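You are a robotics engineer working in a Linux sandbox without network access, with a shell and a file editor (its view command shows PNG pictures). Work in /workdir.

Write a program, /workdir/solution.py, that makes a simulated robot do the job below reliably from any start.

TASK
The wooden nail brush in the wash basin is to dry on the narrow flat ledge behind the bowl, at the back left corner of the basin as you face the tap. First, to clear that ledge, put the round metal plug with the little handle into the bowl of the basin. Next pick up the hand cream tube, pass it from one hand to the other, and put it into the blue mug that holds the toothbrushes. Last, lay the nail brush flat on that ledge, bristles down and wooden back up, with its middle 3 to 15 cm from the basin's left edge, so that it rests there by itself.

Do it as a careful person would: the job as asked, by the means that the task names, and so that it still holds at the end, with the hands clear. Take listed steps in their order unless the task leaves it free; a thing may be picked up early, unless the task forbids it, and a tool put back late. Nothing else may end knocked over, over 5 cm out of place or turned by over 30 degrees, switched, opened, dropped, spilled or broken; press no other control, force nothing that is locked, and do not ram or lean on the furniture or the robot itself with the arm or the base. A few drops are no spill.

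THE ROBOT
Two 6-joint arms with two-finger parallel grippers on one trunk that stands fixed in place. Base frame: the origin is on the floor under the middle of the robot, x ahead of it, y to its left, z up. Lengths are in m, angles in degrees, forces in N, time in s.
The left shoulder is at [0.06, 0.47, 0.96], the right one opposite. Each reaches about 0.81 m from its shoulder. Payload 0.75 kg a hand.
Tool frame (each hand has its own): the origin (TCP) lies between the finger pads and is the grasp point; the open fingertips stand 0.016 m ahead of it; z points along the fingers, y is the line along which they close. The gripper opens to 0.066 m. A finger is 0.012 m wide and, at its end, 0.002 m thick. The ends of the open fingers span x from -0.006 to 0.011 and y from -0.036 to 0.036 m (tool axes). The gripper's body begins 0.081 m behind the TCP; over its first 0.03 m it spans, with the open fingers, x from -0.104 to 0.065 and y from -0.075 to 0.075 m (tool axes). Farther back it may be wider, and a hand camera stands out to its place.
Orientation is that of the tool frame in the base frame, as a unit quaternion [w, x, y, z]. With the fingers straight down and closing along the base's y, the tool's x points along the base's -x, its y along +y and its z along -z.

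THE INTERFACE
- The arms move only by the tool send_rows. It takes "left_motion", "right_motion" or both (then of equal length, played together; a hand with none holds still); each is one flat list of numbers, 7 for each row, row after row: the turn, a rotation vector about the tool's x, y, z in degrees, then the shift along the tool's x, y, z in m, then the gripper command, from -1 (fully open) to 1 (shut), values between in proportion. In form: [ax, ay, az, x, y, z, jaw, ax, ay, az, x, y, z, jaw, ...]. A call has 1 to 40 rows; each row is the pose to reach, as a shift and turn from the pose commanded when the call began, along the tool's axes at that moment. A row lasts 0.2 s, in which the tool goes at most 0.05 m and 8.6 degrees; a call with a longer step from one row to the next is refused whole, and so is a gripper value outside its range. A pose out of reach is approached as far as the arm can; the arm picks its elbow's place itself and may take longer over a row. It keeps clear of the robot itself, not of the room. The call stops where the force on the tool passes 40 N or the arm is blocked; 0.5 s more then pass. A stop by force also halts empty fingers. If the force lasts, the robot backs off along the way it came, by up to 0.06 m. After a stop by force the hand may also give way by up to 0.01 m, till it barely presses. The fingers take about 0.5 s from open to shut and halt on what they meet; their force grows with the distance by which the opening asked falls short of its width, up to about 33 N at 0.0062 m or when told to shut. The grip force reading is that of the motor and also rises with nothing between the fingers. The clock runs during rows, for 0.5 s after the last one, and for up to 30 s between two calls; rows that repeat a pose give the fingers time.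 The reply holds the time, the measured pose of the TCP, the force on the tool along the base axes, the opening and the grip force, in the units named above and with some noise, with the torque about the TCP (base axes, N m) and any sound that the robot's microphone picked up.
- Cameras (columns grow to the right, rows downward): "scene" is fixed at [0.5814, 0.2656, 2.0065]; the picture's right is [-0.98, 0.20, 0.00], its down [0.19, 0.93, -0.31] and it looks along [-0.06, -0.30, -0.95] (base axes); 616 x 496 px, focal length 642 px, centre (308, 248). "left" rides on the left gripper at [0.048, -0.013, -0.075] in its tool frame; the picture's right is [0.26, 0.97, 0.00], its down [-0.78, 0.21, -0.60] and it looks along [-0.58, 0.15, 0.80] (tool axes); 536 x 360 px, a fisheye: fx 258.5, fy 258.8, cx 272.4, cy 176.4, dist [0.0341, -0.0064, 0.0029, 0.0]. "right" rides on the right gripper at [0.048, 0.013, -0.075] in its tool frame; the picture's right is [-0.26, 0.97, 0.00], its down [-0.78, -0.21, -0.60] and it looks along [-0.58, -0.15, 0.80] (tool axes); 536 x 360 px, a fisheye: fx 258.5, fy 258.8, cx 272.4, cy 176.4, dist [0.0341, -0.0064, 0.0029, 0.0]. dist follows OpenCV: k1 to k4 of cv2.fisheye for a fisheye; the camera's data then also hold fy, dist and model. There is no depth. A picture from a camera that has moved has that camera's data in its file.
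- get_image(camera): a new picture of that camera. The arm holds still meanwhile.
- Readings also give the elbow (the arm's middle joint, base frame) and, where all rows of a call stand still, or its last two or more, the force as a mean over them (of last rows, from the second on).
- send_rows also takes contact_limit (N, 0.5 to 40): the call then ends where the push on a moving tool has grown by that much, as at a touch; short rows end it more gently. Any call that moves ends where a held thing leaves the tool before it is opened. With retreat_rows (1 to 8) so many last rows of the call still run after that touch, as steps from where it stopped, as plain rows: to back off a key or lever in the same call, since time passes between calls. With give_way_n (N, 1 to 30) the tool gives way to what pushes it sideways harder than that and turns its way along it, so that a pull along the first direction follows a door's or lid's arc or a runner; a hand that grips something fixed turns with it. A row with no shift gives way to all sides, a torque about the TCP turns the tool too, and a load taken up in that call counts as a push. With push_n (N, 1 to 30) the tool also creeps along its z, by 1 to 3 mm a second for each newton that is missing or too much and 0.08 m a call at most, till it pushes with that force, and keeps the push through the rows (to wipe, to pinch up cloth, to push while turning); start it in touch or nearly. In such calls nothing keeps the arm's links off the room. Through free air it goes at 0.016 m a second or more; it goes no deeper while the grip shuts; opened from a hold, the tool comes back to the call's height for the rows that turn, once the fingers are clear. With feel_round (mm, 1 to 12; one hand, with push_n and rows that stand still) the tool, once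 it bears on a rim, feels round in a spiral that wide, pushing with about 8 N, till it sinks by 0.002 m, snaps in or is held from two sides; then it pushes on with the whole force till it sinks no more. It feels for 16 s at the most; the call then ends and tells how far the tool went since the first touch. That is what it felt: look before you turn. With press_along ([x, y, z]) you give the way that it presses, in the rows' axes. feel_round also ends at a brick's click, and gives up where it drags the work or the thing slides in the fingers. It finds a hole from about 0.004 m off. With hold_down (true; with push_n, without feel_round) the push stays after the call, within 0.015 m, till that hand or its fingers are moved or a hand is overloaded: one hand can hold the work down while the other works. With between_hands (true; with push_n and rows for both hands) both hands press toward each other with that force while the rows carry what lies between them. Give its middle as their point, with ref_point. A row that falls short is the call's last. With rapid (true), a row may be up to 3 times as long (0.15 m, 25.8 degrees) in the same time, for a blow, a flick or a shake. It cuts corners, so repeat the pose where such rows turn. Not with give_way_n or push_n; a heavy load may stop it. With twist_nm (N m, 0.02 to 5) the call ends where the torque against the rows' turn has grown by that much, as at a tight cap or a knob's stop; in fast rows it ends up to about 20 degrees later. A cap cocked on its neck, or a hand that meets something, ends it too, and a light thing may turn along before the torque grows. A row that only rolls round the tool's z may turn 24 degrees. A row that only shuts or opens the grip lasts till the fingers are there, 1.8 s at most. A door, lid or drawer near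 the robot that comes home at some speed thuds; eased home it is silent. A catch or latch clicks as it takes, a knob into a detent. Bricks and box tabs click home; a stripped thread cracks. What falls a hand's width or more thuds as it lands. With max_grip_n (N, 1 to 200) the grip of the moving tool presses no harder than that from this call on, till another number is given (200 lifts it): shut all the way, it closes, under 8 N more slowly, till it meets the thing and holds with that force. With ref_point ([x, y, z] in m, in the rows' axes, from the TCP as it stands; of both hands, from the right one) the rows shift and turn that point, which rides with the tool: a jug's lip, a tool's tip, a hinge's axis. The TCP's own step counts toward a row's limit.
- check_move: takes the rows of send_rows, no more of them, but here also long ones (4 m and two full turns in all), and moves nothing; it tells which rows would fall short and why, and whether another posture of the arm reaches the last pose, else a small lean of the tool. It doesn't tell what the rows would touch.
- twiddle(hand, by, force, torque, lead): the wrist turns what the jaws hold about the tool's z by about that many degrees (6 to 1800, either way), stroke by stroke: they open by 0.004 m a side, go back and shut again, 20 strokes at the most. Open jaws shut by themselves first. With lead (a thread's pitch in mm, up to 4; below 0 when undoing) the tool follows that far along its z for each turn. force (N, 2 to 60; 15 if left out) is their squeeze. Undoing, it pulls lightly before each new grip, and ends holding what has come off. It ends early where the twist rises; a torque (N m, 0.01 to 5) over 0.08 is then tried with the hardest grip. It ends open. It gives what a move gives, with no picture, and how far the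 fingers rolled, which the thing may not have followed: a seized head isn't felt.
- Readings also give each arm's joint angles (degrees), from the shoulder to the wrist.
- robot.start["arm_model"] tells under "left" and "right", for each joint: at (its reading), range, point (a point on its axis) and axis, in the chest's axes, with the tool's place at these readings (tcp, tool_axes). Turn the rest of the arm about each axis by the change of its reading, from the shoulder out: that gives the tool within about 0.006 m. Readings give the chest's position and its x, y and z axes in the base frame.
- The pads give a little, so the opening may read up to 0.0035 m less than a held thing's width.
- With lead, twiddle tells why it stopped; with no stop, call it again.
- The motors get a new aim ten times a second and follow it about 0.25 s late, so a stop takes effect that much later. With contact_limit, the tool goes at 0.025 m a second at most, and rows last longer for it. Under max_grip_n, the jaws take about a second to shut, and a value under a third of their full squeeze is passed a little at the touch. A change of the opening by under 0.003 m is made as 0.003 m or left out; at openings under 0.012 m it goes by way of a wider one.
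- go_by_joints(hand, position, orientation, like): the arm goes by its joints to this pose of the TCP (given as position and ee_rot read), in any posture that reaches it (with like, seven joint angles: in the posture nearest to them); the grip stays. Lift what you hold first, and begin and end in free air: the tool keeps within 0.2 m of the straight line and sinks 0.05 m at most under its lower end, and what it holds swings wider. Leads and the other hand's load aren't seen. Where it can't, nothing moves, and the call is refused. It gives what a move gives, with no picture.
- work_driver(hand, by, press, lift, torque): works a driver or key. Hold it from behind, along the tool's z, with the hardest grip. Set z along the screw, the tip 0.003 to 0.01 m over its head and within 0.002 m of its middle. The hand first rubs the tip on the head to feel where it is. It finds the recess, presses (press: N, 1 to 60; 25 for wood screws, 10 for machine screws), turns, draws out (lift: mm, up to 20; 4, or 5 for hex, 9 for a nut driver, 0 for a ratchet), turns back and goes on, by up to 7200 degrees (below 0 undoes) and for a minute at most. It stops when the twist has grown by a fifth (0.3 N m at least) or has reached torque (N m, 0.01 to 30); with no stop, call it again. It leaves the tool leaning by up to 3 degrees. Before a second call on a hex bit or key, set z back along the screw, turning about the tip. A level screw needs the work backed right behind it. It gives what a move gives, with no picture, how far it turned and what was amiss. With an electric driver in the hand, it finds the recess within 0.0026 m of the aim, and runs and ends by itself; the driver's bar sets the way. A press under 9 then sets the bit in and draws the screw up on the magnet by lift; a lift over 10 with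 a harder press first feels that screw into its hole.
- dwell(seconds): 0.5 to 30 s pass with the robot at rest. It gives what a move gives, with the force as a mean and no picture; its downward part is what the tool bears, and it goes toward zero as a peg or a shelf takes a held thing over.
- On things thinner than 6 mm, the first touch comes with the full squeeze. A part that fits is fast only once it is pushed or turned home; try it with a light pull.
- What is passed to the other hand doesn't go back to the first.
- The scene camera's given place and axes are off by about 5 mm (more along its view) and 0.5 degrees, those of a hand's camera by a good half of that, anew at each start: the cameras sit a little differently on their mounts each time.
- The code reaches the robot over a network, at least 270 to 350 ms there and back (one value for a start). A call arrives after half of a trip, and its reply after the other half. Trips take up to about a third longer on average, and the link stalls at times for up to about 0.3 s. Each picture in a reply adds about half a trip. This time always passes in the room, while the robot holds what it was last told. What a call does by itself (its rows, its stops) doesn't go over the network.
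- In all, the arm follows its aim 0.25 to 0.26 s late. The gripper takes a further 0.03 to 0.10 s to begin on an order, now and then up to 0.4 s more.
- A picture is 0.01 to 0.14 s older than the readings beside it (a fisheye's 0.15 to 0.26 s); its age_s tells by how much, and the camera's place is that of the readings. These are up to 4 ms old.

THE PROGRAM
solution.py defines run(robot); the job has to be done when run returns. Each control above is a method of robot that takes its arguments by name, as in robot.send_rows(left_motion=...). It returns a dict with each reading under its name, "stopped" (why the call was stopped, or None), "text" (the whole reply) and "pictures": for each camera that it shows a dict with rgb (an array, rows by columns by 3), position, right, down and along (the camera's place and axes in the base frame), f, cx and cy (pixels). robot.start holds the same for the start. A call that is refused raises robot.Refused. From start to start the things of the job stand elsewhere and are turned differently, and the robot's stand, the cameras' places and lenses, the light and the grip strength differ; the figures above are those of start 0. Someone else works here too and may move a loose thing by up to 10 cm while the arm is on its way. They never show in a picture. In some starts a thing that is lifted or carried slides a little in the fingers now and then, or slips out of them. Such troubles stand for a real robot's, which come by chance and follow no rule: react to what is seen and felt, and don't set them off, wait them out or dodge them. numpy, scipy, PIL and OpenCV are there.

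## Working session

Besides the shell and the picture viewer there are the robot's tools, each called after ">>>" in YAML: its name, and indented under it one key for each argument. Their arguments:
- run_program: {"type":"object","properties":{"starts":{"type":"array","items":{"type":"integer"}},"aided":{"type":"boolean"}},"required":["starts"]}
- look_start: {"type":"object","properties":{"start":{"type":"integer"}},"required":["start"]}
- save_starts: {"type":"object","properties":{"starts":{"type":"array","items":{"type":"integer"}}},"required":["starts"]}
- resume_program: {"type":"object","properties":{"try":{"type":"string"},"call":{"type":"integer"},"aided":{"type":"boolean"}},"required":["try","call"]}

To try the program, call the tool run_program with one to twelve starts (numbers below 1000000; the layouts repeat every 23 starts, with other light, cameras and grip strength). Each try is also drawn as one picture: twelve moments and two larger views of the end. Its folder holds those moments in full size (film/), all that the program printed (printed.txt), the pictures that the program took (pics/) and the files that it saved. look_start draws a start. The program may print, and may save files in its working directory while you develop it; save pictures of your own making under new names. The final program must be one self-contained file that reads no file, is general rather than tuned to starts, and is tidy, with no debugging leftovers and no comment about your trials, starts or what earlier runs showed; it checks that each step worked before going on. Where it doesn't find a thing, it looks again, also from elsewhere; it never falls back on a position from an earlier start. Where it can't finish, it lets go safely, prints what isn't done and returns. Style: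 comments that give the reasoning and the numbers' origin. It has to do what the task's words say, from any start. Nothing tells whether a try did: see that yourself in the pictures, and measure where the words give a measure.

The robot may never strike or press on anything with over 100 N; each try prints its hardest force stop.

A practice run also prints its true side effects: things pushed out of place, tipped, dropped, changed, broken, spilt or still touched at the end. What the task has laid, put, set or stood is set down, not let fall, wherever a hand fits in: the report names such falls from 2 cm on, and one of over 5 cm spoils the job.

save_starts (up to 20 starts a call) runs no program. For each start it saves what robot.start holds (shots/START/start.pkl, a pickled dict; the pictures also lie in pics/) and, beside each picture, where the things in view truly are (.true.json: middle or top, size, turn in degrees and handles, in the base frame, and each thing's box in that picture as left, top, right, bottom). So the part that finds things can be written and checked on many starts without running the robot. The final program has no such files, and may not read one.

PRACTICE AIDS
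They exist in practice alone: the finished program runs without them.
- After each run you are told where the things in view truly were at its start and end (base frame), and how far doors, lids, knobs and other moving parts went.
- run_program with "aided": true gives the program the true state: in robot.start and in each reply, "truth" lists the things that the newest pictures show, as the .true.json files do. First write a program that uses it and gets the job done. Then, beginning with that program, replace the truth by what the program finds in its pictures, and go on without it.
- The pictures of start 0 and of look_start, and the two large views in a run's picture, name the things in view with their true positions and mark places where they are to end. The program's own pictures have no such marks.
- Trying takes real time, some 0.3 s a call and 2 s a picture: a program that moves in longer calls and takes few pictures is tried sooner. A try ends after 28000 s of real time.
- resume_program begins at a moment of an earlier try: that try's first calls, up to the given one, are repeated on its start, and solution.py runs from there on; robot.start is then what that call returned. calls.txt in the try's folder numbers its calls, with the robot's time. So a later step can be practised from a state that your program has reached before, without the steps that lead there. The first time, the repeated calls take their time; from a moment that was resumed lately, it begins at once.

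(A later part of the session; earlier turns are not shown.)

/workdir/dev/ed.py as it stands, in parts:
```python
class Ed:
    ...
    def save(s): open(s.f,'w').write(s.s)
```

View /tmp/a.png

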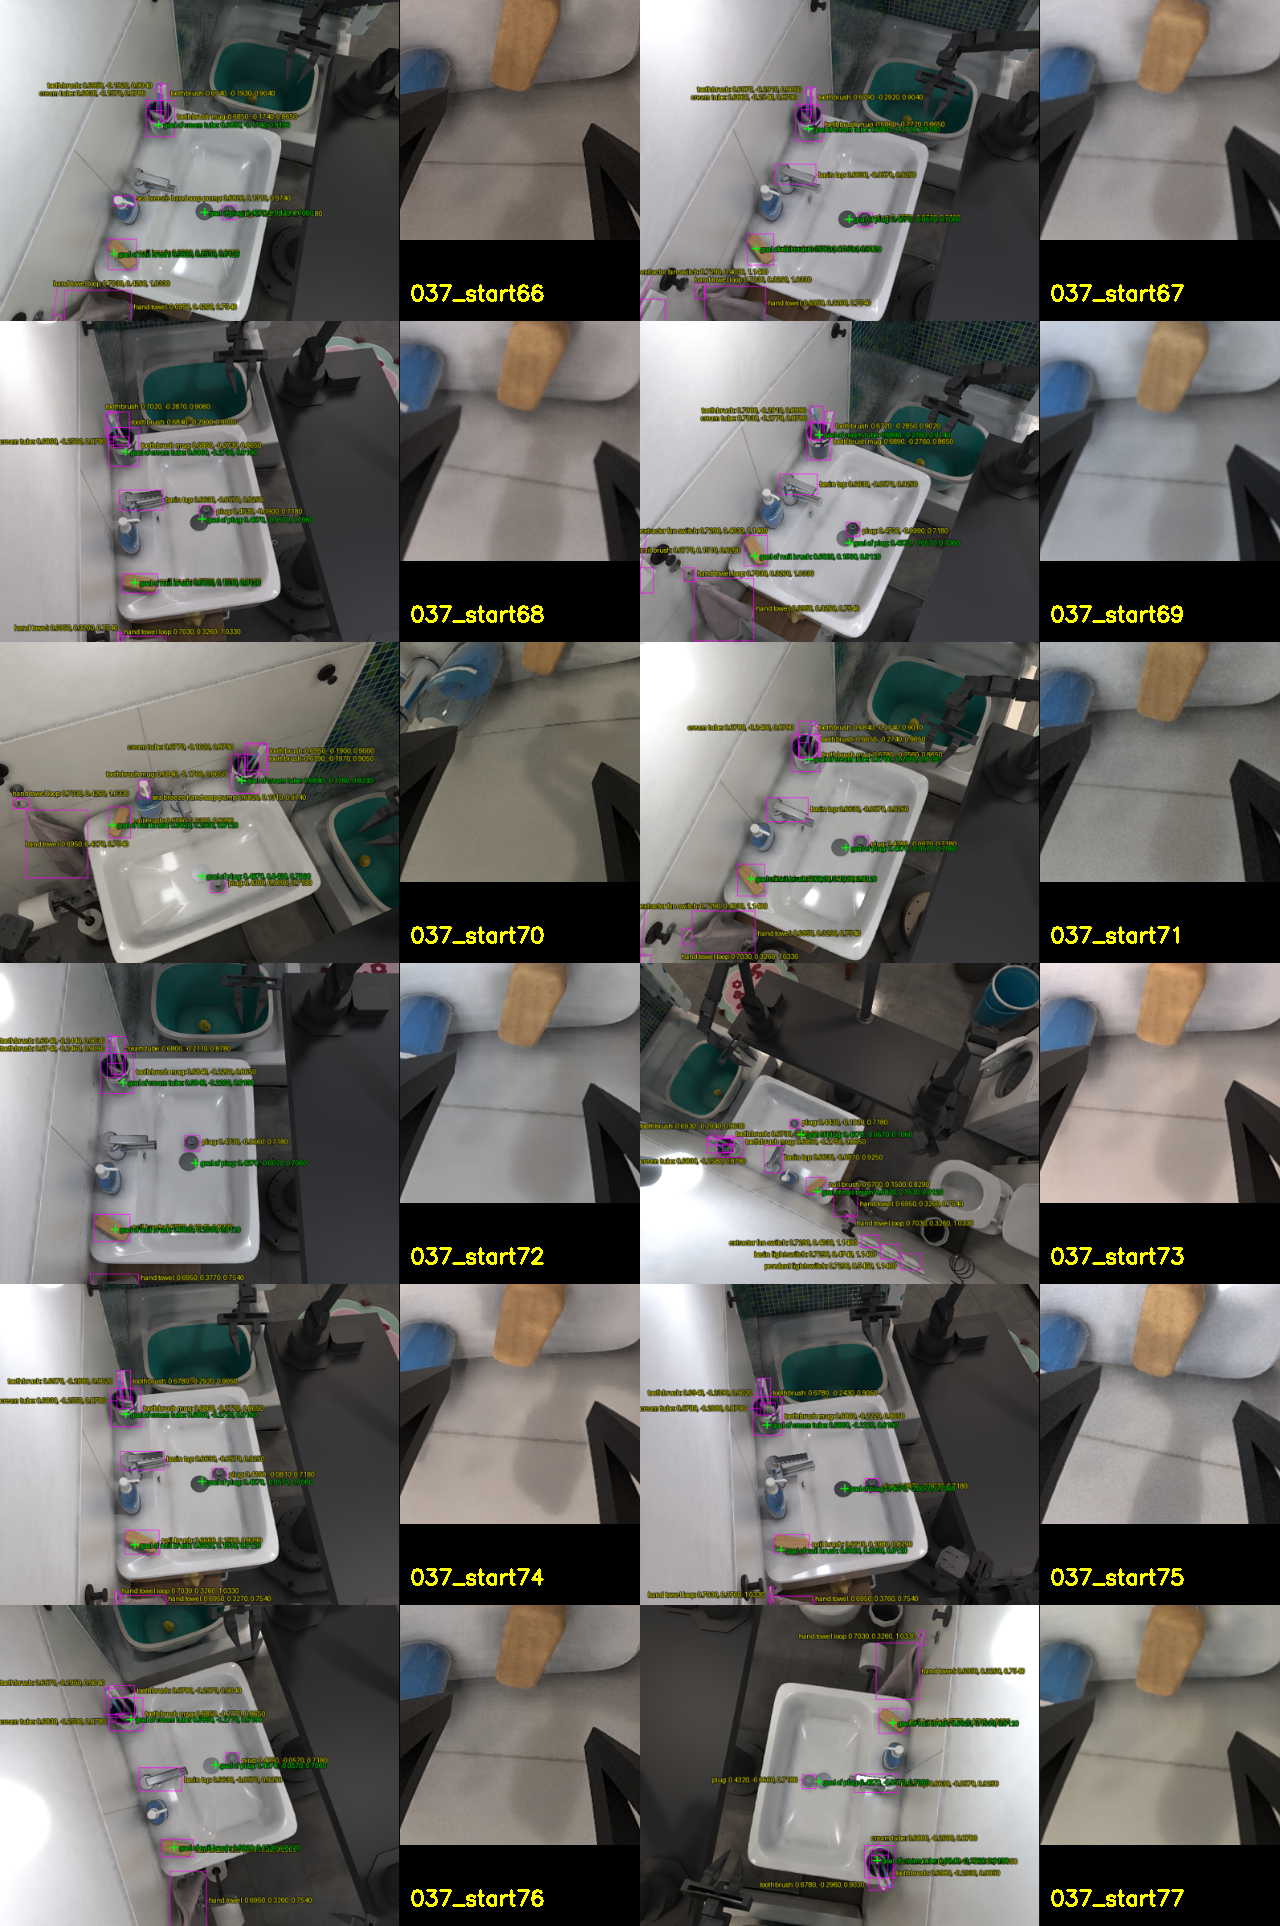

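```bash
cd /workdir; ls; ls -d */*037* 2>/dev/null; d=$(ls -d */*037*68* | head -1); ls $d; ls $d/film | head -20; cat dev/ends.py; for s in 68 69; do d=$(ls -d */*037*$s* | head -1); echo == $d; cat $d/printed.txt | tail -30; done
```

```text
dev
pics
runs
shots
solution.py
start0
runs/037_start66
runs/037_start67
runs/037_start68
runs/037_start69
runs/037_start70
runs/037_start71
runs/037_start72
runs/037_start73
runs/037_start74
runs/037_start75
runs/037_start76
runs/037_start77
shots/1037
calls.txt
film
film.png
pics
printed.txt
solution.py
00_0s.png
01_20s.png
02_51s.png
03_68s.png
04_80s.png
05_102s.png
06_123s.png
07_148s.png
08_168s.png
09_188s.png
10_231s.png
11_255s.png
"""ends.py PREFIX : last scene frame and the left hand's last picture of each run"""
import glob,sys,cv2,numpy as np
from PIL import Image
from common import grid as sheet
ims=[]
for d in sorted(x for p in sys.argv[1:] for x in glob.glob(f'/workdir/runs/{p}*')):
    f=np.array(Image.open(d+'/film.png').convert('RGB'))[600:1000,71:569]
    l=np.array(Image.open(sorted(glob.glob(d+'/pics/*left.png'))[-1]).convert('RGB'))[20:260,148:388]
    f=cv2.resize(f,(400,321)); l=cv2.resize(l,(240,321*240//321)); l=np.vstack([l,np.zeros((81,240,3),np.uint8)])
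    im=np.hstack([f,l]); cv2.putText(im,d.split('/')[-1],(410,300),0,0.7,(255,255,0),2); ims.append(im)
sheet(ims,2,'/tmp/a.png')
== runs/037_start68
The job is done.
== runs/037_start69
Trouble in moving the tube: the tube does not show in the mug.
The job is done.
```

```bash
cd /workdir; python - <<'E'
from PIL import Image
import numpy as np, cv2, glob
rows=[]
for s,(cx,cy) in ((68,(186,175)),(69,(275,170))):
    fs=sorted(glob.glob(f'runs/037_start{s}/film/*.png'))
    ims=[]
    for f in (fs[0],fs[-1]):
        im=np.array(Image.open(f).convert('RGB')); print(f,im.shape)
        k=im.shape[1]/616
        x,y=int(cx*k),int(cy*k); r=int(70*k)
        ims.append(cv2.resize(im[y-r:y+r,x-r:x+r],(500,500),interpolation=cv2.INTER_CUBIC))
    rows.append(np.hstack(ims))
Image.fromarray(np.vstack(rows)).save('/tmp/b.png')
E
```

```text
runs/037_start68/film/00_0s.png (400, 640, 3)
runs/037_start68/film/11_255s.png (400, 640, 3)
runs/037_start69/film/00_0s.png (400, 640, 3)
runs/037_start69/film/11_266s.png (400, 640, 3)
```

View /tmp/b.png

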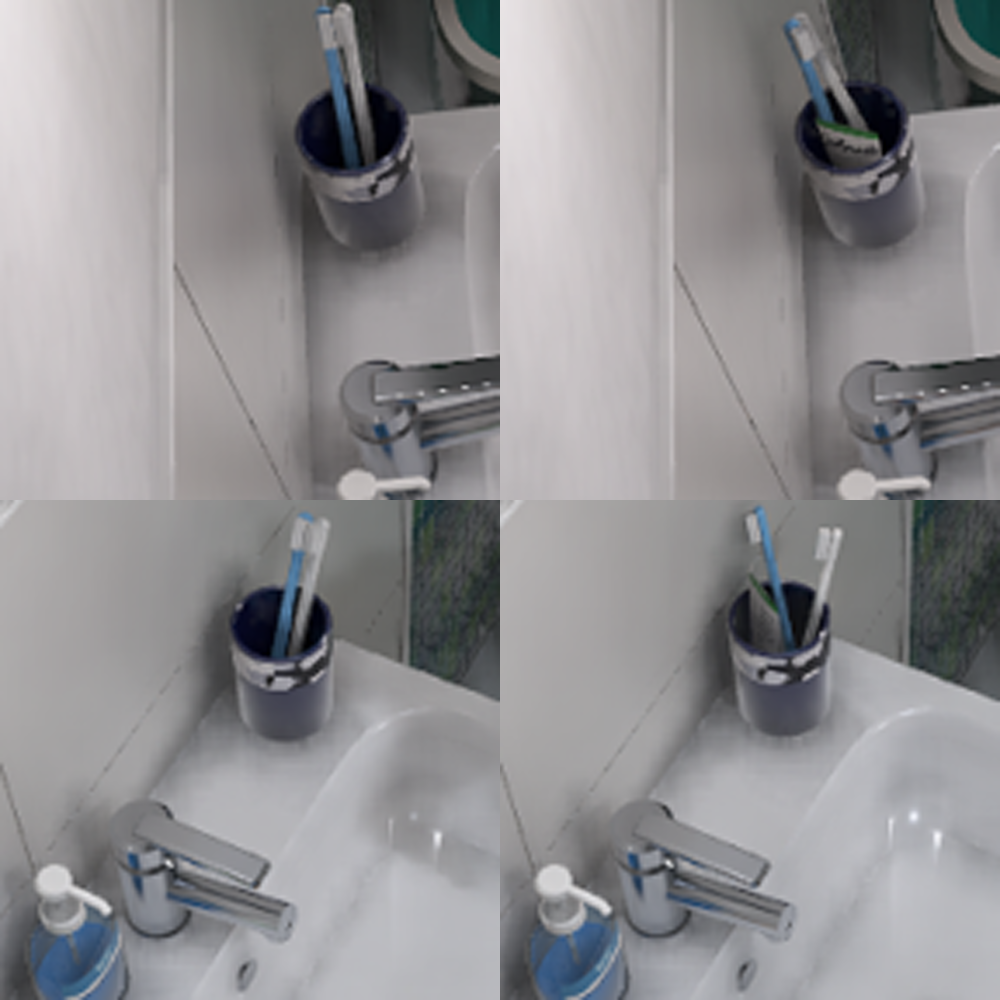

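>>> run_program:
  starts: [78,79,80,81,82,83,84,85,86,87,88,89]
  aided: false

```text
start 78: the program ran to its end; ended at 235 s after 94 calls; force stops 0; side effects: none; picture: runs/038_start78/film.png
truly, at the start (base frame, m): plug middle [0.696, 0.174, 0.824], turned 55.0 degrees; wash basin top [0.467, -0.057, 0.706], turned -90.0 degrees; cream tube middle [0.69, 0.102, 0.874], turned -100.0 degrees; toothbrush mug middle [0.686, -0.272, 0.865], turned -90.0 degrees; nail brush middle [0.46, 0.03, 0.723], turned -90.0 degrees; basin ledge top [0.682, 0.153, 0.812], turned -90.0 degrees
truly, at the end (base frame, m): plug middle [0.437, -0.098, 0.718], turned -3.0 degrees; wash basin top [0.467, -0.057, 0.706], turned -90.0 degrees; cream tube middle [0.686, -0.258, 0.878], turned 156.0 degrees; toothbrush mug middle [0.686, -0.275, 0.865], turned -90.0 degrees; nail brush middle [0.672, 0.15, 0.829], turned -31.0 degrees; basin ledge top [0.682, 0.153, 0.812], turned -90.0 degrees; hand towel loop middle [0.703, 0.326, 1.033], turned -90.0 degrees; toothbrush middle [0.68, -0.295, 0.903], turned -73.0 degrees; toothbrush middle [0.698, -0.294, 0.905], turned -86.0 degrees; basin tap middle [0.663, -0.057, 0.925], turned to -0.0 degrees (shut 0.0, open 28.0); hand towel middle [0.695, 0.327, 0.754], its own corners [[0.699, 0.326, 1.007], [0.739, 0.268, 0.745], [0.677, 0.355, 0.55], [0.739, 0.335, 0.66]], 10% lying open
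truly, parts that move: basin tap turns from 0 (shut) to 28 (open) degrees: -0 at the start, -0 to -0 on the way, -0 at the end; sea breeze hand soap pump slides from 0 (shut) to 12 (open) mm: -0 at the start, -0 to -0 on the way, -0 at the end; pendant light switch turns from 0 (shut) to 7 (open) degrees: 7 at the start, 7 to 7 on the way, 7 at the end
The job is done.

start 79: the program ran to its end; ended at 225 s after 93 calls; force stops 0; side effects: none; picture: runs/038_start79/film.png
truly, at the start (base frame, m): plug middle [0.669, 0.278, 0.824], turned 162.0 degrees; wash basin top [0.467, 0.043, 0.706], turned -90.0 degrees; cream tube middle [0.709, 0.208, 0.874], turned -141.0 degrees; toothbrush mug middle [0.686, -0.172, 0.865], turned -90.0 degrees; nail brush middle [0.46, 0.13, 0.723], turned -90.0 degrees; basin ledge top [0.682, 0.253, 0.812], turned -90.0 degrees; sea breeze hand soap pump middle [0.682, 0.131, 0.974], slid to -0.0 (shut 0.0, open 0.012); hand towel loop middle [0.703, 0.426, 1.033], turned -90.0 degrees; basin tap middle [0.663, 0.043, 0.925], turned to -0.0 degrees (shut 0.0, open 28.0); soap dispenser middle [0.688, 0.131, 0.879], turned -90.0 degrees
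truly, at the end (base frame, m): plug middle [0.403, 0.042, 0.718], turned 80.0 degrees; wash basin top [0.467, 0.043, 0.706], turned -90.0 degrees; cream tube middle [0.676, -0.162, 0.879], turned -8.0 degrees; toothbrush mug middle [0.684, -0.176, 0.865], turned -86.0 degrees; nail brush middle [0.667, 0.231, 0.829], turned -41.0 degrees; basin ledge top [0.682, 0.253, 0.812], turned -90.0 degrees; hand towel loop middle [0.703, 0.426, 1.033], turned -90.0 degrees; toothbrush middle [0.679, -0.197, 0.905], turned -91.0 degrees; toothbrush middle [0.695, -0.19, 0.9], turned -95.0 degrees; hand towel middle [0.695, 0.427, 0.754], its own corners [[0.699, 0.426, 1.007], [0.739, 0.368, 0.745], [0.677, 0.455, 0.55], [0.739, 0.435, 0.66]], 10% lying open; sea breeze hand soap pump middle [0.682, 0.131, 0.974], slid to -0.0 (shut 0.0, open 0.012)
truly, parts that move: sea breeze hand soap pump slides from 0 (shut) to 12 (open) mm: -0 at the start, -0 to -0 on the way, -0 at the end; basin tap turns from 0 (shut) to 28 (open) degrees: -0 at the start, -0 to -0 on the way, -0 at the end; extractor fan switch turns from 0 (shut) to 7 (open) degrees: -0 at the start, -0 to -0 on the way, -0 at the end; basin light switch turns from 0 (shut) to 7 (open) degrees: 7 at the start, 7 to 7 on the way, 7 at the end; pendant light switch turns from 0 (shut) to 7 (open) degrees: 7 at the start, 7 to 7 on the way, 7 at the end
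The job is done.

start 80: the program ran to its end; ended at 248 s after 90 calls; force stops 0; side effects: none; picture: runs/038_start80/film.png
truly, at the start (base frame, m): plug middle [0.669, 0.384, 0.824], turned 67.0 degrees; wash basin top [0.467, 0.143, 0.706], turned -90.0 degrees; cream tube middle [0.719, 0.307, 0.874], turned 89.0 degrees; toothbrush mug middle [0.686, -0.072, 0.865], turned -90.0 degrees; nail brush middle [0.46, 0.23, 0.723], turned -90.0 degrees; basin ledge top [0.682, 0.353, 0.812], turned -90.0 degrees; sea breeze hand soap pump middle [0.682, 0.231, 0.974], slid to -0.0 (shut 0.0, open 0.012); hand towel loop middle [0.703, 0.526, 1.033], turned -90.0 degrees; basin tap middle [0.663, 0.143, 0.925], turned to -0.0 degrees (shut 0.0, open 28.0); soap dispenser middle [0.688, 0.231, 0.879], turned -90.0 degrees; extractor fan switch middle [0.729, 0.603, 1.14], turned to -0.0 degrees (shut 0.0, open 7.0)
truly, at the end (base frame, m): plug middle [0.429, 0.106, 0.718], turned -22.0 degrees; wash basin top [0.467, 0.143, 0.706], turned -90.0 degrees; cream tube middle [0.686, -0.062, 0.879], turned -4.0 degrees; toothbrush mug middle [0.685, -0.08, 0.865], turned -84.0 degrees; nail brush middle [0.677, 0.349, 0.829], turned -21.0 degrees; basin ledge top [0.682, 0.353, 0.812], turned -90.0 degrees; hand towel loop middle [0.703, 0.526, 1.033], turned -90.0 degrees; sea breeze hand soap pump middle [0.682, 0.231, 0.974], slid to -0.0 (shut 0.0, open 0.012); soap dispenser middle [0.688, 0.231, 0.879], turned -90.0 degrees; basin tap middle [0.663, 0.143, 0.925], turned to -0.0 degrees (shut 0.0, open 28.0); toothbrush middle [0.703, -0.095, 0.902], turned -106.0 degrees; hand towel middle [0.695, 0.527, 0.754], its own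 corners [[0.699, 0.526, 1.007], [0.739, 0.468, 0.745], [0.677, 0.555, 0.55], [0.739, 0.535, 0.66]], 10% lying open
truly, parts that move: sea breeze hand soap pump slides from 0 (shut) to 12 (open) mm: -0 at the start, -0 to -0 on the way, -0 at the end; basin tap turns from 0 (shut) to 28 (open) degrees: -0 at the start, -0 to -0 on the way, -0 at the end; extractor fan switch turns from 0 (shut) to 7 (open) degrees: -0 at the start, -0 to -0 on the way, -0 at the end; basin light switch turns from 0 (shut) to 7 (open) degrees: 7 at the start, 7 to 7 on the way, 7 at the end; pendant light switch turns from 0 (shut) to 7 (open) degrees: 7 at the start, 7 to 7 on the way, 7 at the end
The job is done.

start 81: the program ran to its end; ended at 595 s after 221 calls; force stops 0; side effects: none; picture: runs/038_start81/film.png
truly, at the start (base frame, m): plug middle [0.708, 0.175, 0.824], turned 108.0 degrees; wash basin top [0.467, -0.057, 0.706], turned -90.0 degrees; cream tube middle [0.638, 0.127, 0.874], turned 158.0 degrees; toothbrush mug middle [0.686, -0.272, 0.865], turned -90.0 degrees; nail brush middle [0.46, 0.03, 0.723], turned -90.0 degrees; basin ledge top [0.682, 0.153, 0.812], turned -90.0 degrees; basin tap middle [0.663, -0.057, 0.925], turned to -0.0 degrees (shut 0.0, open 28.0)
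truly, at the end (base frame, m): plug middle [0.431, -0.079, 0.718], turned 19.0 degrees; wash basin top [0.467, -0.057, 0.706], turned -90.0 degrees; cream tube middle [0.683, -0.259, 0.878], turned -27.0 degrees; toothbrush mug middle [0.685, -0.277, 0.865], turned -88.0 degrees; nail brush middle [0.677, 0.153, 0.829], turned 30.0 degrees; basin ledge top [0.682, 0.153, 0.812], turned -90.0 degrees; hand towel loop middle [0.703, 0.326, 1.033], turned -90.0 degrees; toothbrush middle [0.677, -0.296, 0.904], turned -73.0 degrees; extractor fan switch middle [0.729, 0.403, 1.14], turned to -0.0 degrees (shut 0.0, open 7.0); basin light switch middle [0.729, 0.474, 1.14], turned to 7.0 degrees (shut 0.0, open 7.0); toothbrush middle [0.697, -0.294, 0.904], turned -89.0 degrees; pendant light switch middle [0.729, 0.545, 1.14], turned to 7.0 degrees (shut 0.0, open 7.0); basin tap middle [0.663, -0.057, 0.925], turned to -0.0 degrees (shut 0.0, open 28.0); hand towel middle [0.695, 0.326, 0.754], its own corners [[0.699, 0.326, 1.007], [0.739, 0.268, 0.745], [0.677, 0.355, 0.55], [0.739, 0.335, 0.66]], 10% lying open
truly, parts that move: basin tap turns from 0 (shut) to 28 (open) degrees: -0 at the start, -0 to -0 on the way, -0 at the end; sea breeze hand soap pump slides from 0 (shut) to 12 (open) mm: -0 at the start, -0 to -0 on the way, -0 at the end; extractor fan switch turns from 0 (shut) to 7 (open) degrees: -0 at the start, -0 to -0 on the way, -0 at the end; basin light switch turns from 0 (shut) to 7 (open) degrees: 7 at the start, 7 to 7 on the way, 7 at the end; pendant light switch turns from 0 (shut) to 7 (open) degrees: 7 at the start, 7 to 7 on the way, 7 at the end
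Trouble in moving the plug: the tube had to be put aside first.
Trouble in moving the plug: the plug slipped out of the left hand.
Trouble in moving the brush: the brush slipped out of the left hand.
Trouble in moving the brush: the left hand cannot set the brush down as it holds it.
Trouble in moving the brush: the left hand cannot set the brush down as it holds it.
The job is done.

start 82: the program ran to its end; ended at 418 s after 146 calls; force stops 0; side effects: none; picture: runs/038_start82/film.png
truly, at the start (base frame, m): plug middle [0.694, 0.262, 0.824], turned 5.0 degrees; wash basin top [0.467, -0.007, 0.706], turned -90.0 degrees; cream tube middle [0.689, 0.182, 0.874], turned 22.0 degrees; toothbrush mug middle [0.686, -0.222, 0.865], turned -90.0 degrees; nail brush middle [0.46, 0.08, 0.723], turned -90.0 degrees; basin ledge top [0.682, 0.203, 0.812], turned -90.0 degrees; basin tap middle [0.663, -0.007, 0.925], turned to -0.0 degrees (shut 0.0, open 28.0)
truly, at the end (base frame, m): plug middle [0.525, 0.054, 0.718], turned -41.0 degrees; wash basin top [0.467, -0.007, 0.706], turned -90.0 degrees; cream tube middle [0.67, -0.196, 0.879], turned -180.0 degrees; toothbrush mug middle [0.681, -0.208, 0.865], turned -84.0 degrees; nail brush middle [0.674, 0.198, 0.829], turned -20.0 degrees; basin ledge top [0.682, 0.203, 0.812], turned -90.0 degrees; hand towel loop middle [0.703, 0.376, 1.033], turned -90.0 degrees; toothbrush middle [0.672, -0.23, 0.905], turned -68.0 degrees; toothbrush middle [0.691, -0.22, 0.899], turned -93.0 degrees; hand towel middle [0.695, 0.377, 0.754], its own corners [[0.699, 0.376, 1.007], [0.739, 0.318, 0.745], [0.677, 0.405, 0.55], [0.739, 0.385, 0.66]], 10% lying open
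truly, parts that move: basin tap turns from 0 (shut) to 28 (open) degrees: -0 at the start, -0 to -0 on the way, -0 at the end; sea breeze hand soap pump slides from 0 (shut) to 12 (open) mm: -0 at the start, -0 to -0 on the way, -0 at the end; basin light switch turns from 0 (shut) to 7 (open) degrees: 7 at the start, 7 to 7 on the way, 7 at the end; extractor fan switch turns from 0 (shut) to 7 (open) degrees: -0 at the start, -0 to -0 on the way, -0 at the end; pendant light switch turns from 0 (shut) to 7 (open) degrees: 7 at the start, 7 to 7 on the way, 7 at the end
Trouble in moving the plug: the plug is no longer where it was.
Trouble in moving the plug: the tube had to be put aside first.
Trouble in moving the plug: the plug slipped out of the left hand.
The job is done.

start 83: the program ran to its end; ended at 442 s after 154 calls; force stops 0; side effects: none; picture: runs/038_start83/film.png
truly, at the start (base frame, m): plug middle [0.639, 0.196, 0.824], turned 92.0 degrees; wash basin top [0.467, -0.057, 0.706], turned -90.0 degrees; cream tube middle [0.66, 0.135, 0.874], turned -100.0 degrees; toothbrush mug middle [0.686, -0.272, 0.865], turned -90.0 degrees; nail brush middle [0.46, 0.03, 0.723], turned -90.0 degrees; basin ledge top [0.682, 0.153, 0.812], turned -90.0 degrees; basin tap middle [0.663, -0.057, 0.925], turned to -0.0 degrees (shut 0.0, open 28.0); sea breeze hand soap pump middle [0.682, 0.031, 0.974], slid to -0.0 (shut 0.0, open 0.012); hand towel loop middle [0.703, 0.326, 1.033], turned -90.0 degrees
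truly, at the end (base frame, m): plug middle [0.531, 0.083, 0.718], turned 101.0 degrees; wash basin top [0.467, -0.057, 0.706], turned -90.0 degrees; cream tube middle [0.68, -0.259, 0.879], turned -29.0 degrees; toothbrush mug middle [0.685, -0.275, 0.865], turned -88.0 degrees; nail brush middle [0.672, 0.151, 0.829], turned -20.0 degrees; basin ledge top [0.682, 0.153, 0.812], turned -90.0 degrees; hand towel loop middle [0.703, 0.326, 1.033], turned -90.0 degrees; toothbrush middle [0.675, -0.295, 0.905], turned -76.0 degrees; toothbrush middle [0.695, -0.293, 0.904], turned -94.0 degrees; basin tap middle [0.663, -0.057, 0.925], turned to -0.0 degrees (shut 0.0, open 28.0); hand towel middle [0.695, 0.326, 0.754], its own corners [[0.699, 0.326, 1.007], [0.739, 0.268, 0.745], [0.677, 0.355, 0.55], [0.739, 0.335, 0.66]], 10% lying open
truly, parts that move: basin tap turns from 0 (shut) to 28 (open) degrees: -0 at the start, -0 to -0 on the way, -0 at the end; sea breeze hand soap pump slides from 0 (shut) to 12 (open) mm: -0 at the start, -0 to -0 on the way, -0 at the end; extractor fan switch turns from 0 (shut) to 7 (open) degrees: -0 at the start, -0 to -0 on the way, -0 at the end; basin light switch turns from 0 (shut) to 7 (open) degrees: 7 at the start, 7 to 7 on the way, 7 at the end; pendant light switch turns from 0 (shut) to 7 (open) degrees: 7 at the start, 7 to 7 on the way, 7 at the end
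Trouble in moving the plug: the plug is no longer where it was.
Trouble in moving the tube: the tube has shifted in the left hand.
Trouble in inspecting the tube: the tube is not where the left hand should hold it.
Trouble in moving the tube: the tube is not where the left hand should hold it.
Trouble in inspecting the tube: the tube is not where the left hand should hold it.
The job is done.

start 84: the program ran to its end; ended at 301 s after 116 calls; force stops 0; side effects: none; picture: runs/038_start84/film.png
truly, at the start (base frame, m): plug middle [0.648, 0.18, 0.824], turned 12.0 degrees; wash basin top [0.467, -0.057, 0.706], turned -90.0 degrees; cream tube middle [0.648, 0.103, 0.874], turned -1.0 degrees; toothbrush mug middle [0.686, -0.272, 0.865], turned -90.0 degrees; nail brush middle [0.46, 0.03, 0.723], turned -90.0 degrees; basin ledge top [0.682, 0.153, 0.812], turned -90.0 degrees; sea breeze hand soap pump middle [0.682, 0.031, 0.974], slid to -0.0 (shut 0.0, open 0.012); basin tap middle [0.663, -0.057, 0.925], turned to -0.0 degrees (shut 0.0, open 28.0); hand towel loop middle [0.703, 0.326, 1.033], turned -90.0 degrees
truly, at the end (base frame, m): plug middle [0.526, 0.08, 0.718], turned 45.0 degrees; wash basin top [0.467, -0.057, 0.706], turned -90.0 degrees; cream tube middle [0.675, -0.262, 0.879], turned 146.0 degrees; toothbrush mug middle [0.683, -0.276, 0.865], turned -86.0 degrees; nail brush middle [0.668, 0.132, 0.829], turned -41.0 degrees; basin ledge top [0.682, 0.153, 0.812], turned -90.0 degrees; hand towel loop middle [0.703, 0.326, 1.033], turned -90.0 degrees; toothbrush middle [0.676, -0.297, 0.904], turned -63.0 degrees; toothbrush middle [0.697, -0.288, 0.9], turned -88.0 degrees; basin tap middle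 [0.663, -0.057, 0.925], turned to -0.0 degrees (shut 0.0, open 28.0)
truly, parts that move: sea breeze hand soap pump slides from 0 (shut) to 12 (open) mm: -0 at the start, -0 to -0 on the way, -0 at the end; basin tap turns from 0 (shut) to 28 (open) degrees: -0 at the start, -0 to -0 on the way, -0 at the end; extractor fan switch turns from 0 (shut) to 7 (open) degrees: -0 at the start, -0 to -0 on the way, -0 at the end; pendant light switch turns from 0 (shut) to 7 (open) degrees: 7 at the start, 7 to 7 on the way, 7 at the end
Trouble in moving the plug: the left hand cannot get at the plug.
Trouble in moving the plug: the tube had to be put aside first.
The job is done.

start 85: the program ran to its end; ended at 249 s after 96 calls; force stops 0; side effects: none; picture: runs/038_start85/film.png
truly, at the start (base frame, m): plug middle [0.636, 0.175, 0.824], turned 90.0 degrees; wash basin top [0.467, -0.057, 0.706], turned -90.0 degrees; cream tube middle [0.702, 0.199, 0.874], turned 75.0 degrees; toothbrush mug middle [0.686, -0.272, 0.865], turned -90.0 degrees; nail brush middle [0.46, 0.03, 0.723], turned -90.0 degrees; basin ledge top [0.682, 0.153, 0.812], turned -90.0 degrees; basin tap middle [0.663, -0.057, 0.925], turned to -0.0 degrees (shut 0.0, open 28.0); sea breeze hand soap pump middle [0.682, 0.031, 0.974], slid to -0.0 (shut 0.0, open 0.012)
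truly, at the end (base frame, m): plug middle [0.526, 0.084, 0.718], turned 80.0 degrees; wash basin top [0.467, -0.057, 0.706], turned -90.0 degrees; cream tube middle [0.685, -0.258, 0.878], turned 157.0 degrees; toothbrush mug middle [0.685, -0.275, 0.865], turned -89.0 degrees; nail brush middle [0.671, 0.15, 0.829], turned -31.0 degrees; basin ledge top [0.682, 0.153, 0.812], turned -90.0 degrees; hand towel loop middle [0.703, 0.326, 1.033], turned -90.0 degrees; toothbrush middle [0.677, -0.292, 0.901], turned -70.0 degrees; extractor fan switch middle [0.729, 0.403, 1.14], turned to -0.0 degrees (shut 0.0, open 7.0); basin light switch middle [0.729, 0.474, 1.14], turned to 7.0 degrees (shut 0.0, open 7.0); toothbrush middle [0.698, -0.293, 0.905], turned -87.0 degrees; basin tap middle [0.663, -0.057, 0.925], turned to -0.0 degrees (shut 0.0, open 28.0); hand towel middle [0.695, 0.326, 0.754], its own corners [[0.699, 0.326, 1.007], [0.739, 0.268, 0.745], [0.677, 0.355, 0.55], [0.739, 0.335, 0.66]], 10% lying open
truly, parts that move: basin tap turns from 0 (shut) to 28 (open) degrees: -0 at the start, -0 to -0 on the way, -0 at the end; sea breeze hand soap pump slides from 0 (shut) to 12 (open) mm: -0 at the start, -0 to -0 on the way, -0 at the end; extractor fan switch turns from 0 (shut) to 7 (open) degrees: -0 at the start, -0 to -0 on the way, -0 at the end; basin light switch turns from 0 (shut) to 7 (open) degrees: 7 at the start, 7 to 7 on the way, 7 at the end
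The job is done.

start 86: the program ran to its end; ended at 260 s after 99 calls; force stops 0; side effects: none; picture: runs/038_start86/film.png
truly, at the start (base frame, m): plug middle [0.682, 0.198, 0.824], turned -90.0 degrees; wash basin top [0.467, -0.057, 0.706], turned -90.0 degrees; cream tube middle [0.677, 0.132, 0.874], turned 67.0 degrees; toothbrush mug middle [0.686, -0.272, 0.865], turned -90.0 degrees; nail brush middle [0.46, 0.03, 0.723], turned -90.0 degrees; basin ledge top [0.682, 0.153, 0.812], turned -90.0 degrees; sea breeze hand soap pump middle [0.682, 0.031, 0.974], slid to -0.0 (shut 0.0, open 0.012); hand towel loop middle [0.703, 0.326, 1.033], turned -90.0 degrees; basin tap middle [0.663, -0.057, 0.925], turned to -0.0 degrees (shut 0.0, open 28.0)
truly, at the end (base frame, m): plug middle [0.44, -0.101, 0.718], turned -157.0 degrees; wash basin top [0.467, -0.057, 0.706], turned -90.0 degrees; cream tube middle [0.684, -0.255, 0.878], turned 152.0 degrees; toothbrush mug middle [0.686, -0.272, 0.865], turned -90.0 degrees; nail brush middle [0.667, 0.146, 0.829], turned -22.0 degrees; basin ledge top [0.682, 0.153, 0.812], turned -90.0 degrees; hand towel loop middle [0.703, 0.326, 1.033], turned -90.0 degrees; toothbrush middle [0.675, -0.292, 0.905], turned -91.0 degrees; extractor fan switch middle [0.729, 0.403, 1.14], turned to -0.0 degrees (shut 0.0, open 7.0); toothbrush middle [0.693, -0.292, 0.903], turned -104.0 degrees; basin tap middle [0.663, -0.057, 0.925], turned to -0.0 degrees (shut 0.0, open 28.0); hand towel middle [0.695, 0.326, 0.754], its own corners [[0.699, 0.326, 1.007], [0.739, 0.268, 0.745], [0.677, 0.355, 0.55], [0.739, 0.335, 0.66]], 10% lying open
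truly, parts that move: sea breeze hand soap pump slides from 0 (shut) to 12 (open) mm: -0 at the start, -0 to -0 on the way, -0 at the end; basin tap turns from 0 (shut) to 28 (open) degrees: -0 at the start, -0 to -0 on the way, -0 at the end; extractor fan switch turns from 0 (shut) to 7 (open) degrees: -0 at the start, -0 to -0 on the way, -0 at the end; basin light switch turns from 0 (shut) to 7 (open) degrees: 7 at the start, 7 to 7 on the way, 7 at the end; pendant light switch turns from 0 (shut) to 7 (open) degrees: 7 at the start, 7 to 7 on the way, 7 at the end
The job is done.

start 87: the program ran to its end; ended at 250 s after 89 calls; force stops 0; side effects: none; picture: runs/038_start87/film.png
truly, at the start (base frame, m): plug middle [0.633, 0.211, 0.824], turned 111.0 degrees; wash basin top [0.467, -0.057, 0.706], turned -90.0 degrees; cream tube middle [0.677, 0.12, 0.874], turned 24.0 degrees; toothbrush mug middle [0.686, -0.272, 0.865], turned -90.0 degrees; nail brush middle [0.46, 0.03, 0.723], turned -90.0 degrees; basin ledge top [0.682, 0.153, 0.812], turned -90.0 degrees; basin tap middle [0.663, -0.057, 0.925], turned to -0.0 degrees (shut 0.0, open 28.0)
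truly, at the end (base frame, m): plug middle [0.528, 0.082, 0.718], turned 114.0 degrees; wash basin top [0.467, -0.057, 0.706], turned -90.0 degrees; cream tube middle [0.68, -0.261, 0.878], turned 151.0 degrees; toothbrush mug middle [0.684, -0.276, 0.865], turned -88.0 degrees; nail brush middle [0.676, 0.149, 0.829], turned -31.0 degrees; basin ledge top [0.682, 0.153, 0.812], turned -90.0 degrees; hand towel loop middle [0.703, 0.326, 1.033], turned -90.0 degrees; toothbrush middle [0.677, -0.296, 0.903], turned -64.0 degrees; extractor fan switch middle [0.729, 0.403, 1.14], turned to -0.0 degrees (shut 0.0, open 7.0); basin light switch middle [0.729, 0.474, 1.14], turned to 7.0 degrees (shut 0.0, open 7.0); toothbrush middle [0.698, -0.294, 0.905], turned -80.0 degrees; pendant light switch middle [0.729, 0.545, 1.14], turned to 7.0 degrees (shut 0.0, open 7.0); basin tap middle [0.663, -0.057, 0.925], turned to -0.0 degrees (shut 0.0, open 28.0); hand towel middle [0.695, 0.327, 0.754], its own corners [[0.699, 0.326, 1.007], [0.739, 0.268, 0.745], [0.677, 0.355, 0.55], [0.739, 0.335, 0.66]], 10% lying open
truly, parts that move: basin tap turns from 0 (shut) to 28 (open) degrees: -0 at the start, -0 to -0 on the way, -0 at the end; sea breeze hand soap pump slides from 0 (shut) to 12 (open) mm: -0 at the start, -0 to -0 on the way, -0 at the end; extractor fan switch turns from 0 (shut) to 7 (open) degrees: -0 at the start, -0 to -0 on the way, -0 at the end; basin light switch turns from 0 (shut) to 7 (open) degrees: 7 at the start, 7 to 7 on the way, 7 at the end; pendant light switch turns from 0 (shut) to 7 (open) degrees: 7 at the start, 7 to 7 on the way, 7 at the end
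The job is done.

start 88: the program ran to its end; ended at 407 s after 152 calls; force stops 0; side effects: none; picture: runs/038_start88/film.png
truly, at the start (base frame, m): plug middle [0.639, 0.189, 0.824], turned 97.0 degrees; wash basin top [0.467, -0.057, 0.706], turned -90.0 degrees; cream tube middle [0.709, 0.131, 0.874], turned -18.0 degrees; toothbrush mug middle [0.686, -0.272, 0.865], turned -90.0 degrees; nail brush middle [0.46, 0.03, 0.723], turned -90.0 degrees; basin ledge top [0.682, 0.153, 0.812], turned -90.0 degrees; basin tap middle [0.663, -0.057, 0.925], turned to -0.0 degrees (shut 0.0, open 28.0)
truly, at the end (base frame, m): plug middle [0.526, 0.065, 0.718], turned 99.0 degrees; wash basin top [0.467, -0.057, 0.706], turned -90.0 degrees; cream tube middle [0.682, -0.259, 0.878], turned 154.0 degrees; toothbrush mug middle [0.685, -0.277, 0.865], turned -88.0 degrees; nail brush middle [0.674, 0.152, 0.829], turned -21.0 degrees; basin ledge top [0.682, 0.153, 0.812], turned -90.0 degrees; hand towel loop middle [0.703, 0.326, 1.033], turned -90.0 degrees; toothbrush middle [0.678, -0.297, 0.904], turned -71.0 degrees; extractor fan switch middle [0.729, 0.403, 1.14], turned to -0.0 degrees (shut 0.0, open 7.0); basin light switch middle [0.729, 0.474, 1.14], turned to 7.0 degrees (shut 0.0, open 7.0); toothbrush middle [0.698, -0.295, 0.905], turned -87.0 degrees; pendant light switch middle [0.729, 0.545, 1.14], turned to 7.0 degrees (shut 0.0, open 7.0); basin tap middle [0.663, -0.057, 0.925], turned to -0.0 degrees (shut 0.0, open 28.0); hand towel middle [0.695, 0.326, 0.754], its own corners [[0.699, 0.326, 1.007], [0.739, 0.268, 0.745], [0.677, 0.355, 0.55], [0.739, 0.335, 0.66]], 10% lying open
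truly, parts that move: basin tap turns from 0 (shut) to 28 (open) degrees: -0 at the start, -0 to -0 on the way, -0 at the end; sea breeze hand soap pump slides from 0 (shut) to 12 (open) mm: -0 at the start, -0 to -0 on the way, -0 at the end; extractor fan switch turns from 0 (shut) to 7 (open) degrees: -0 at the start, -0 to -0 on the way, -0 at the end; basin light switch turns from 0 (shut) to 7 (open) degrees: 7 at the start, 7 to 7 on the way, 7 at the end; pendant light switch turns from 0 (shut) to 7 (open) degrees: 7 at the start, 7 to 7 on the way, 7 at the end
Trouble in moving the brush: the brush slipped out of the left hand.
Trouble in moving the brush: the brush does not lie as it seemed to.
The job is done.

start 89: the program ran to its end; ended at 229 s after 94 calls; force stops 0; side effects: none; picture: runs/038_start89/film.png
truly, at the start (base frame, m): plug middle [0.678, 0.309, 0.824], turned 142.0 degrees; wash basin top [0.467, 0.043, 0.706], turned -90.0 degrees; cream tube middle [0.708, 0.215, 0.874], turned 178.0 degrees; toothbrush mug middle [0.686, -0.172, 0.865], turned -90.0 degrees; nail brush middle [0.46, 0.13, 0.723], turned -90.0 degrees; basin ledge top [0.682, 0.253, 0.812], turned -90.0 degrees; sea breeze hand soap pump middle [0.682, 0.131, 0.974], slid to -0.0 (shut 0.0, open 0.012); hand towel loop middle [0.703, 0.426, 1.033], turned -90.0 degrees; basin tap middle [0.663, 0.043, 0.925], turned to -0.0 degrees (shut 0.0, open 28.0); soap dispenser middle [0.688, 0.131, 0.879], turned -90.0 degrees
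truly, at the end (base frame, m): plug middle [0.409, 0.044, 0.718], turned 45.0 degrees; wash basin top [0.467, 0.043, 0.706], turned -90.0 degrees; cream tube middle [0.682, -0.155, 0.878], turned -10.0 degrees; toothbrush mug middle [0.686, -0.172, 0.865], turned -90.0 degrees; nail brush middle [0.671, 0.251, 0.829], turned -31.0 degrees; basin ledge top [0.682, 0.253, 0.812], turned -90.0 degrees; hand towel loop middle [0.703, 0.426, 1.033], turned -90.0 degrees; toothbrush middle [0.677, -0.192, 0.905], turned -82.0 degrees; toothbrush middle [0.697, -0.187, 0.901], turned -99.0 degrees; hand towel middle [0.695, 0.427, 0.754], its own corners [[0.699, 0.426, 1.007], [0.739, 0.368, 0.745], [0.677, 0.455, 0.55], [0.739, 0.435, 0.66]], 10% lying open; sea breeze hand soap pump middle [0.682, 0.131, 0.974], slid to -0.0 (shut 0.0, open 0.012)
truly, parts that move: sea breeze hand soap pump slides from 0 (shut) to 12 (open) mm: -0 at the start, -0 to -0 on the way, -0 at the end; basin tap turns from 0 (shut) to 28 (open) degrees: -0 at the start, -0 to -0 on the way, -0 at the end; pendant light switch turns from 0 (shut) to 7 (open) degrees: 7 at the start, 7 to 7 on the way, 7 at the end; basin light switch turns from 0 (shut) to 7 (open) degrees: 7 at the start, 7 to 7 on the way, 7 at the end; extractor fan switch turns from 0 (shut) to 7 (open) degrees: -0 at the start, -0 to -0 on the way, -0 at the end
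The job is done.
```

```bash
cd /workdir/dev; python ends.py 038; cmp /workdir/solution.py /workdir/runs/038_start89/solution.py && echo same
```

```text
same
```

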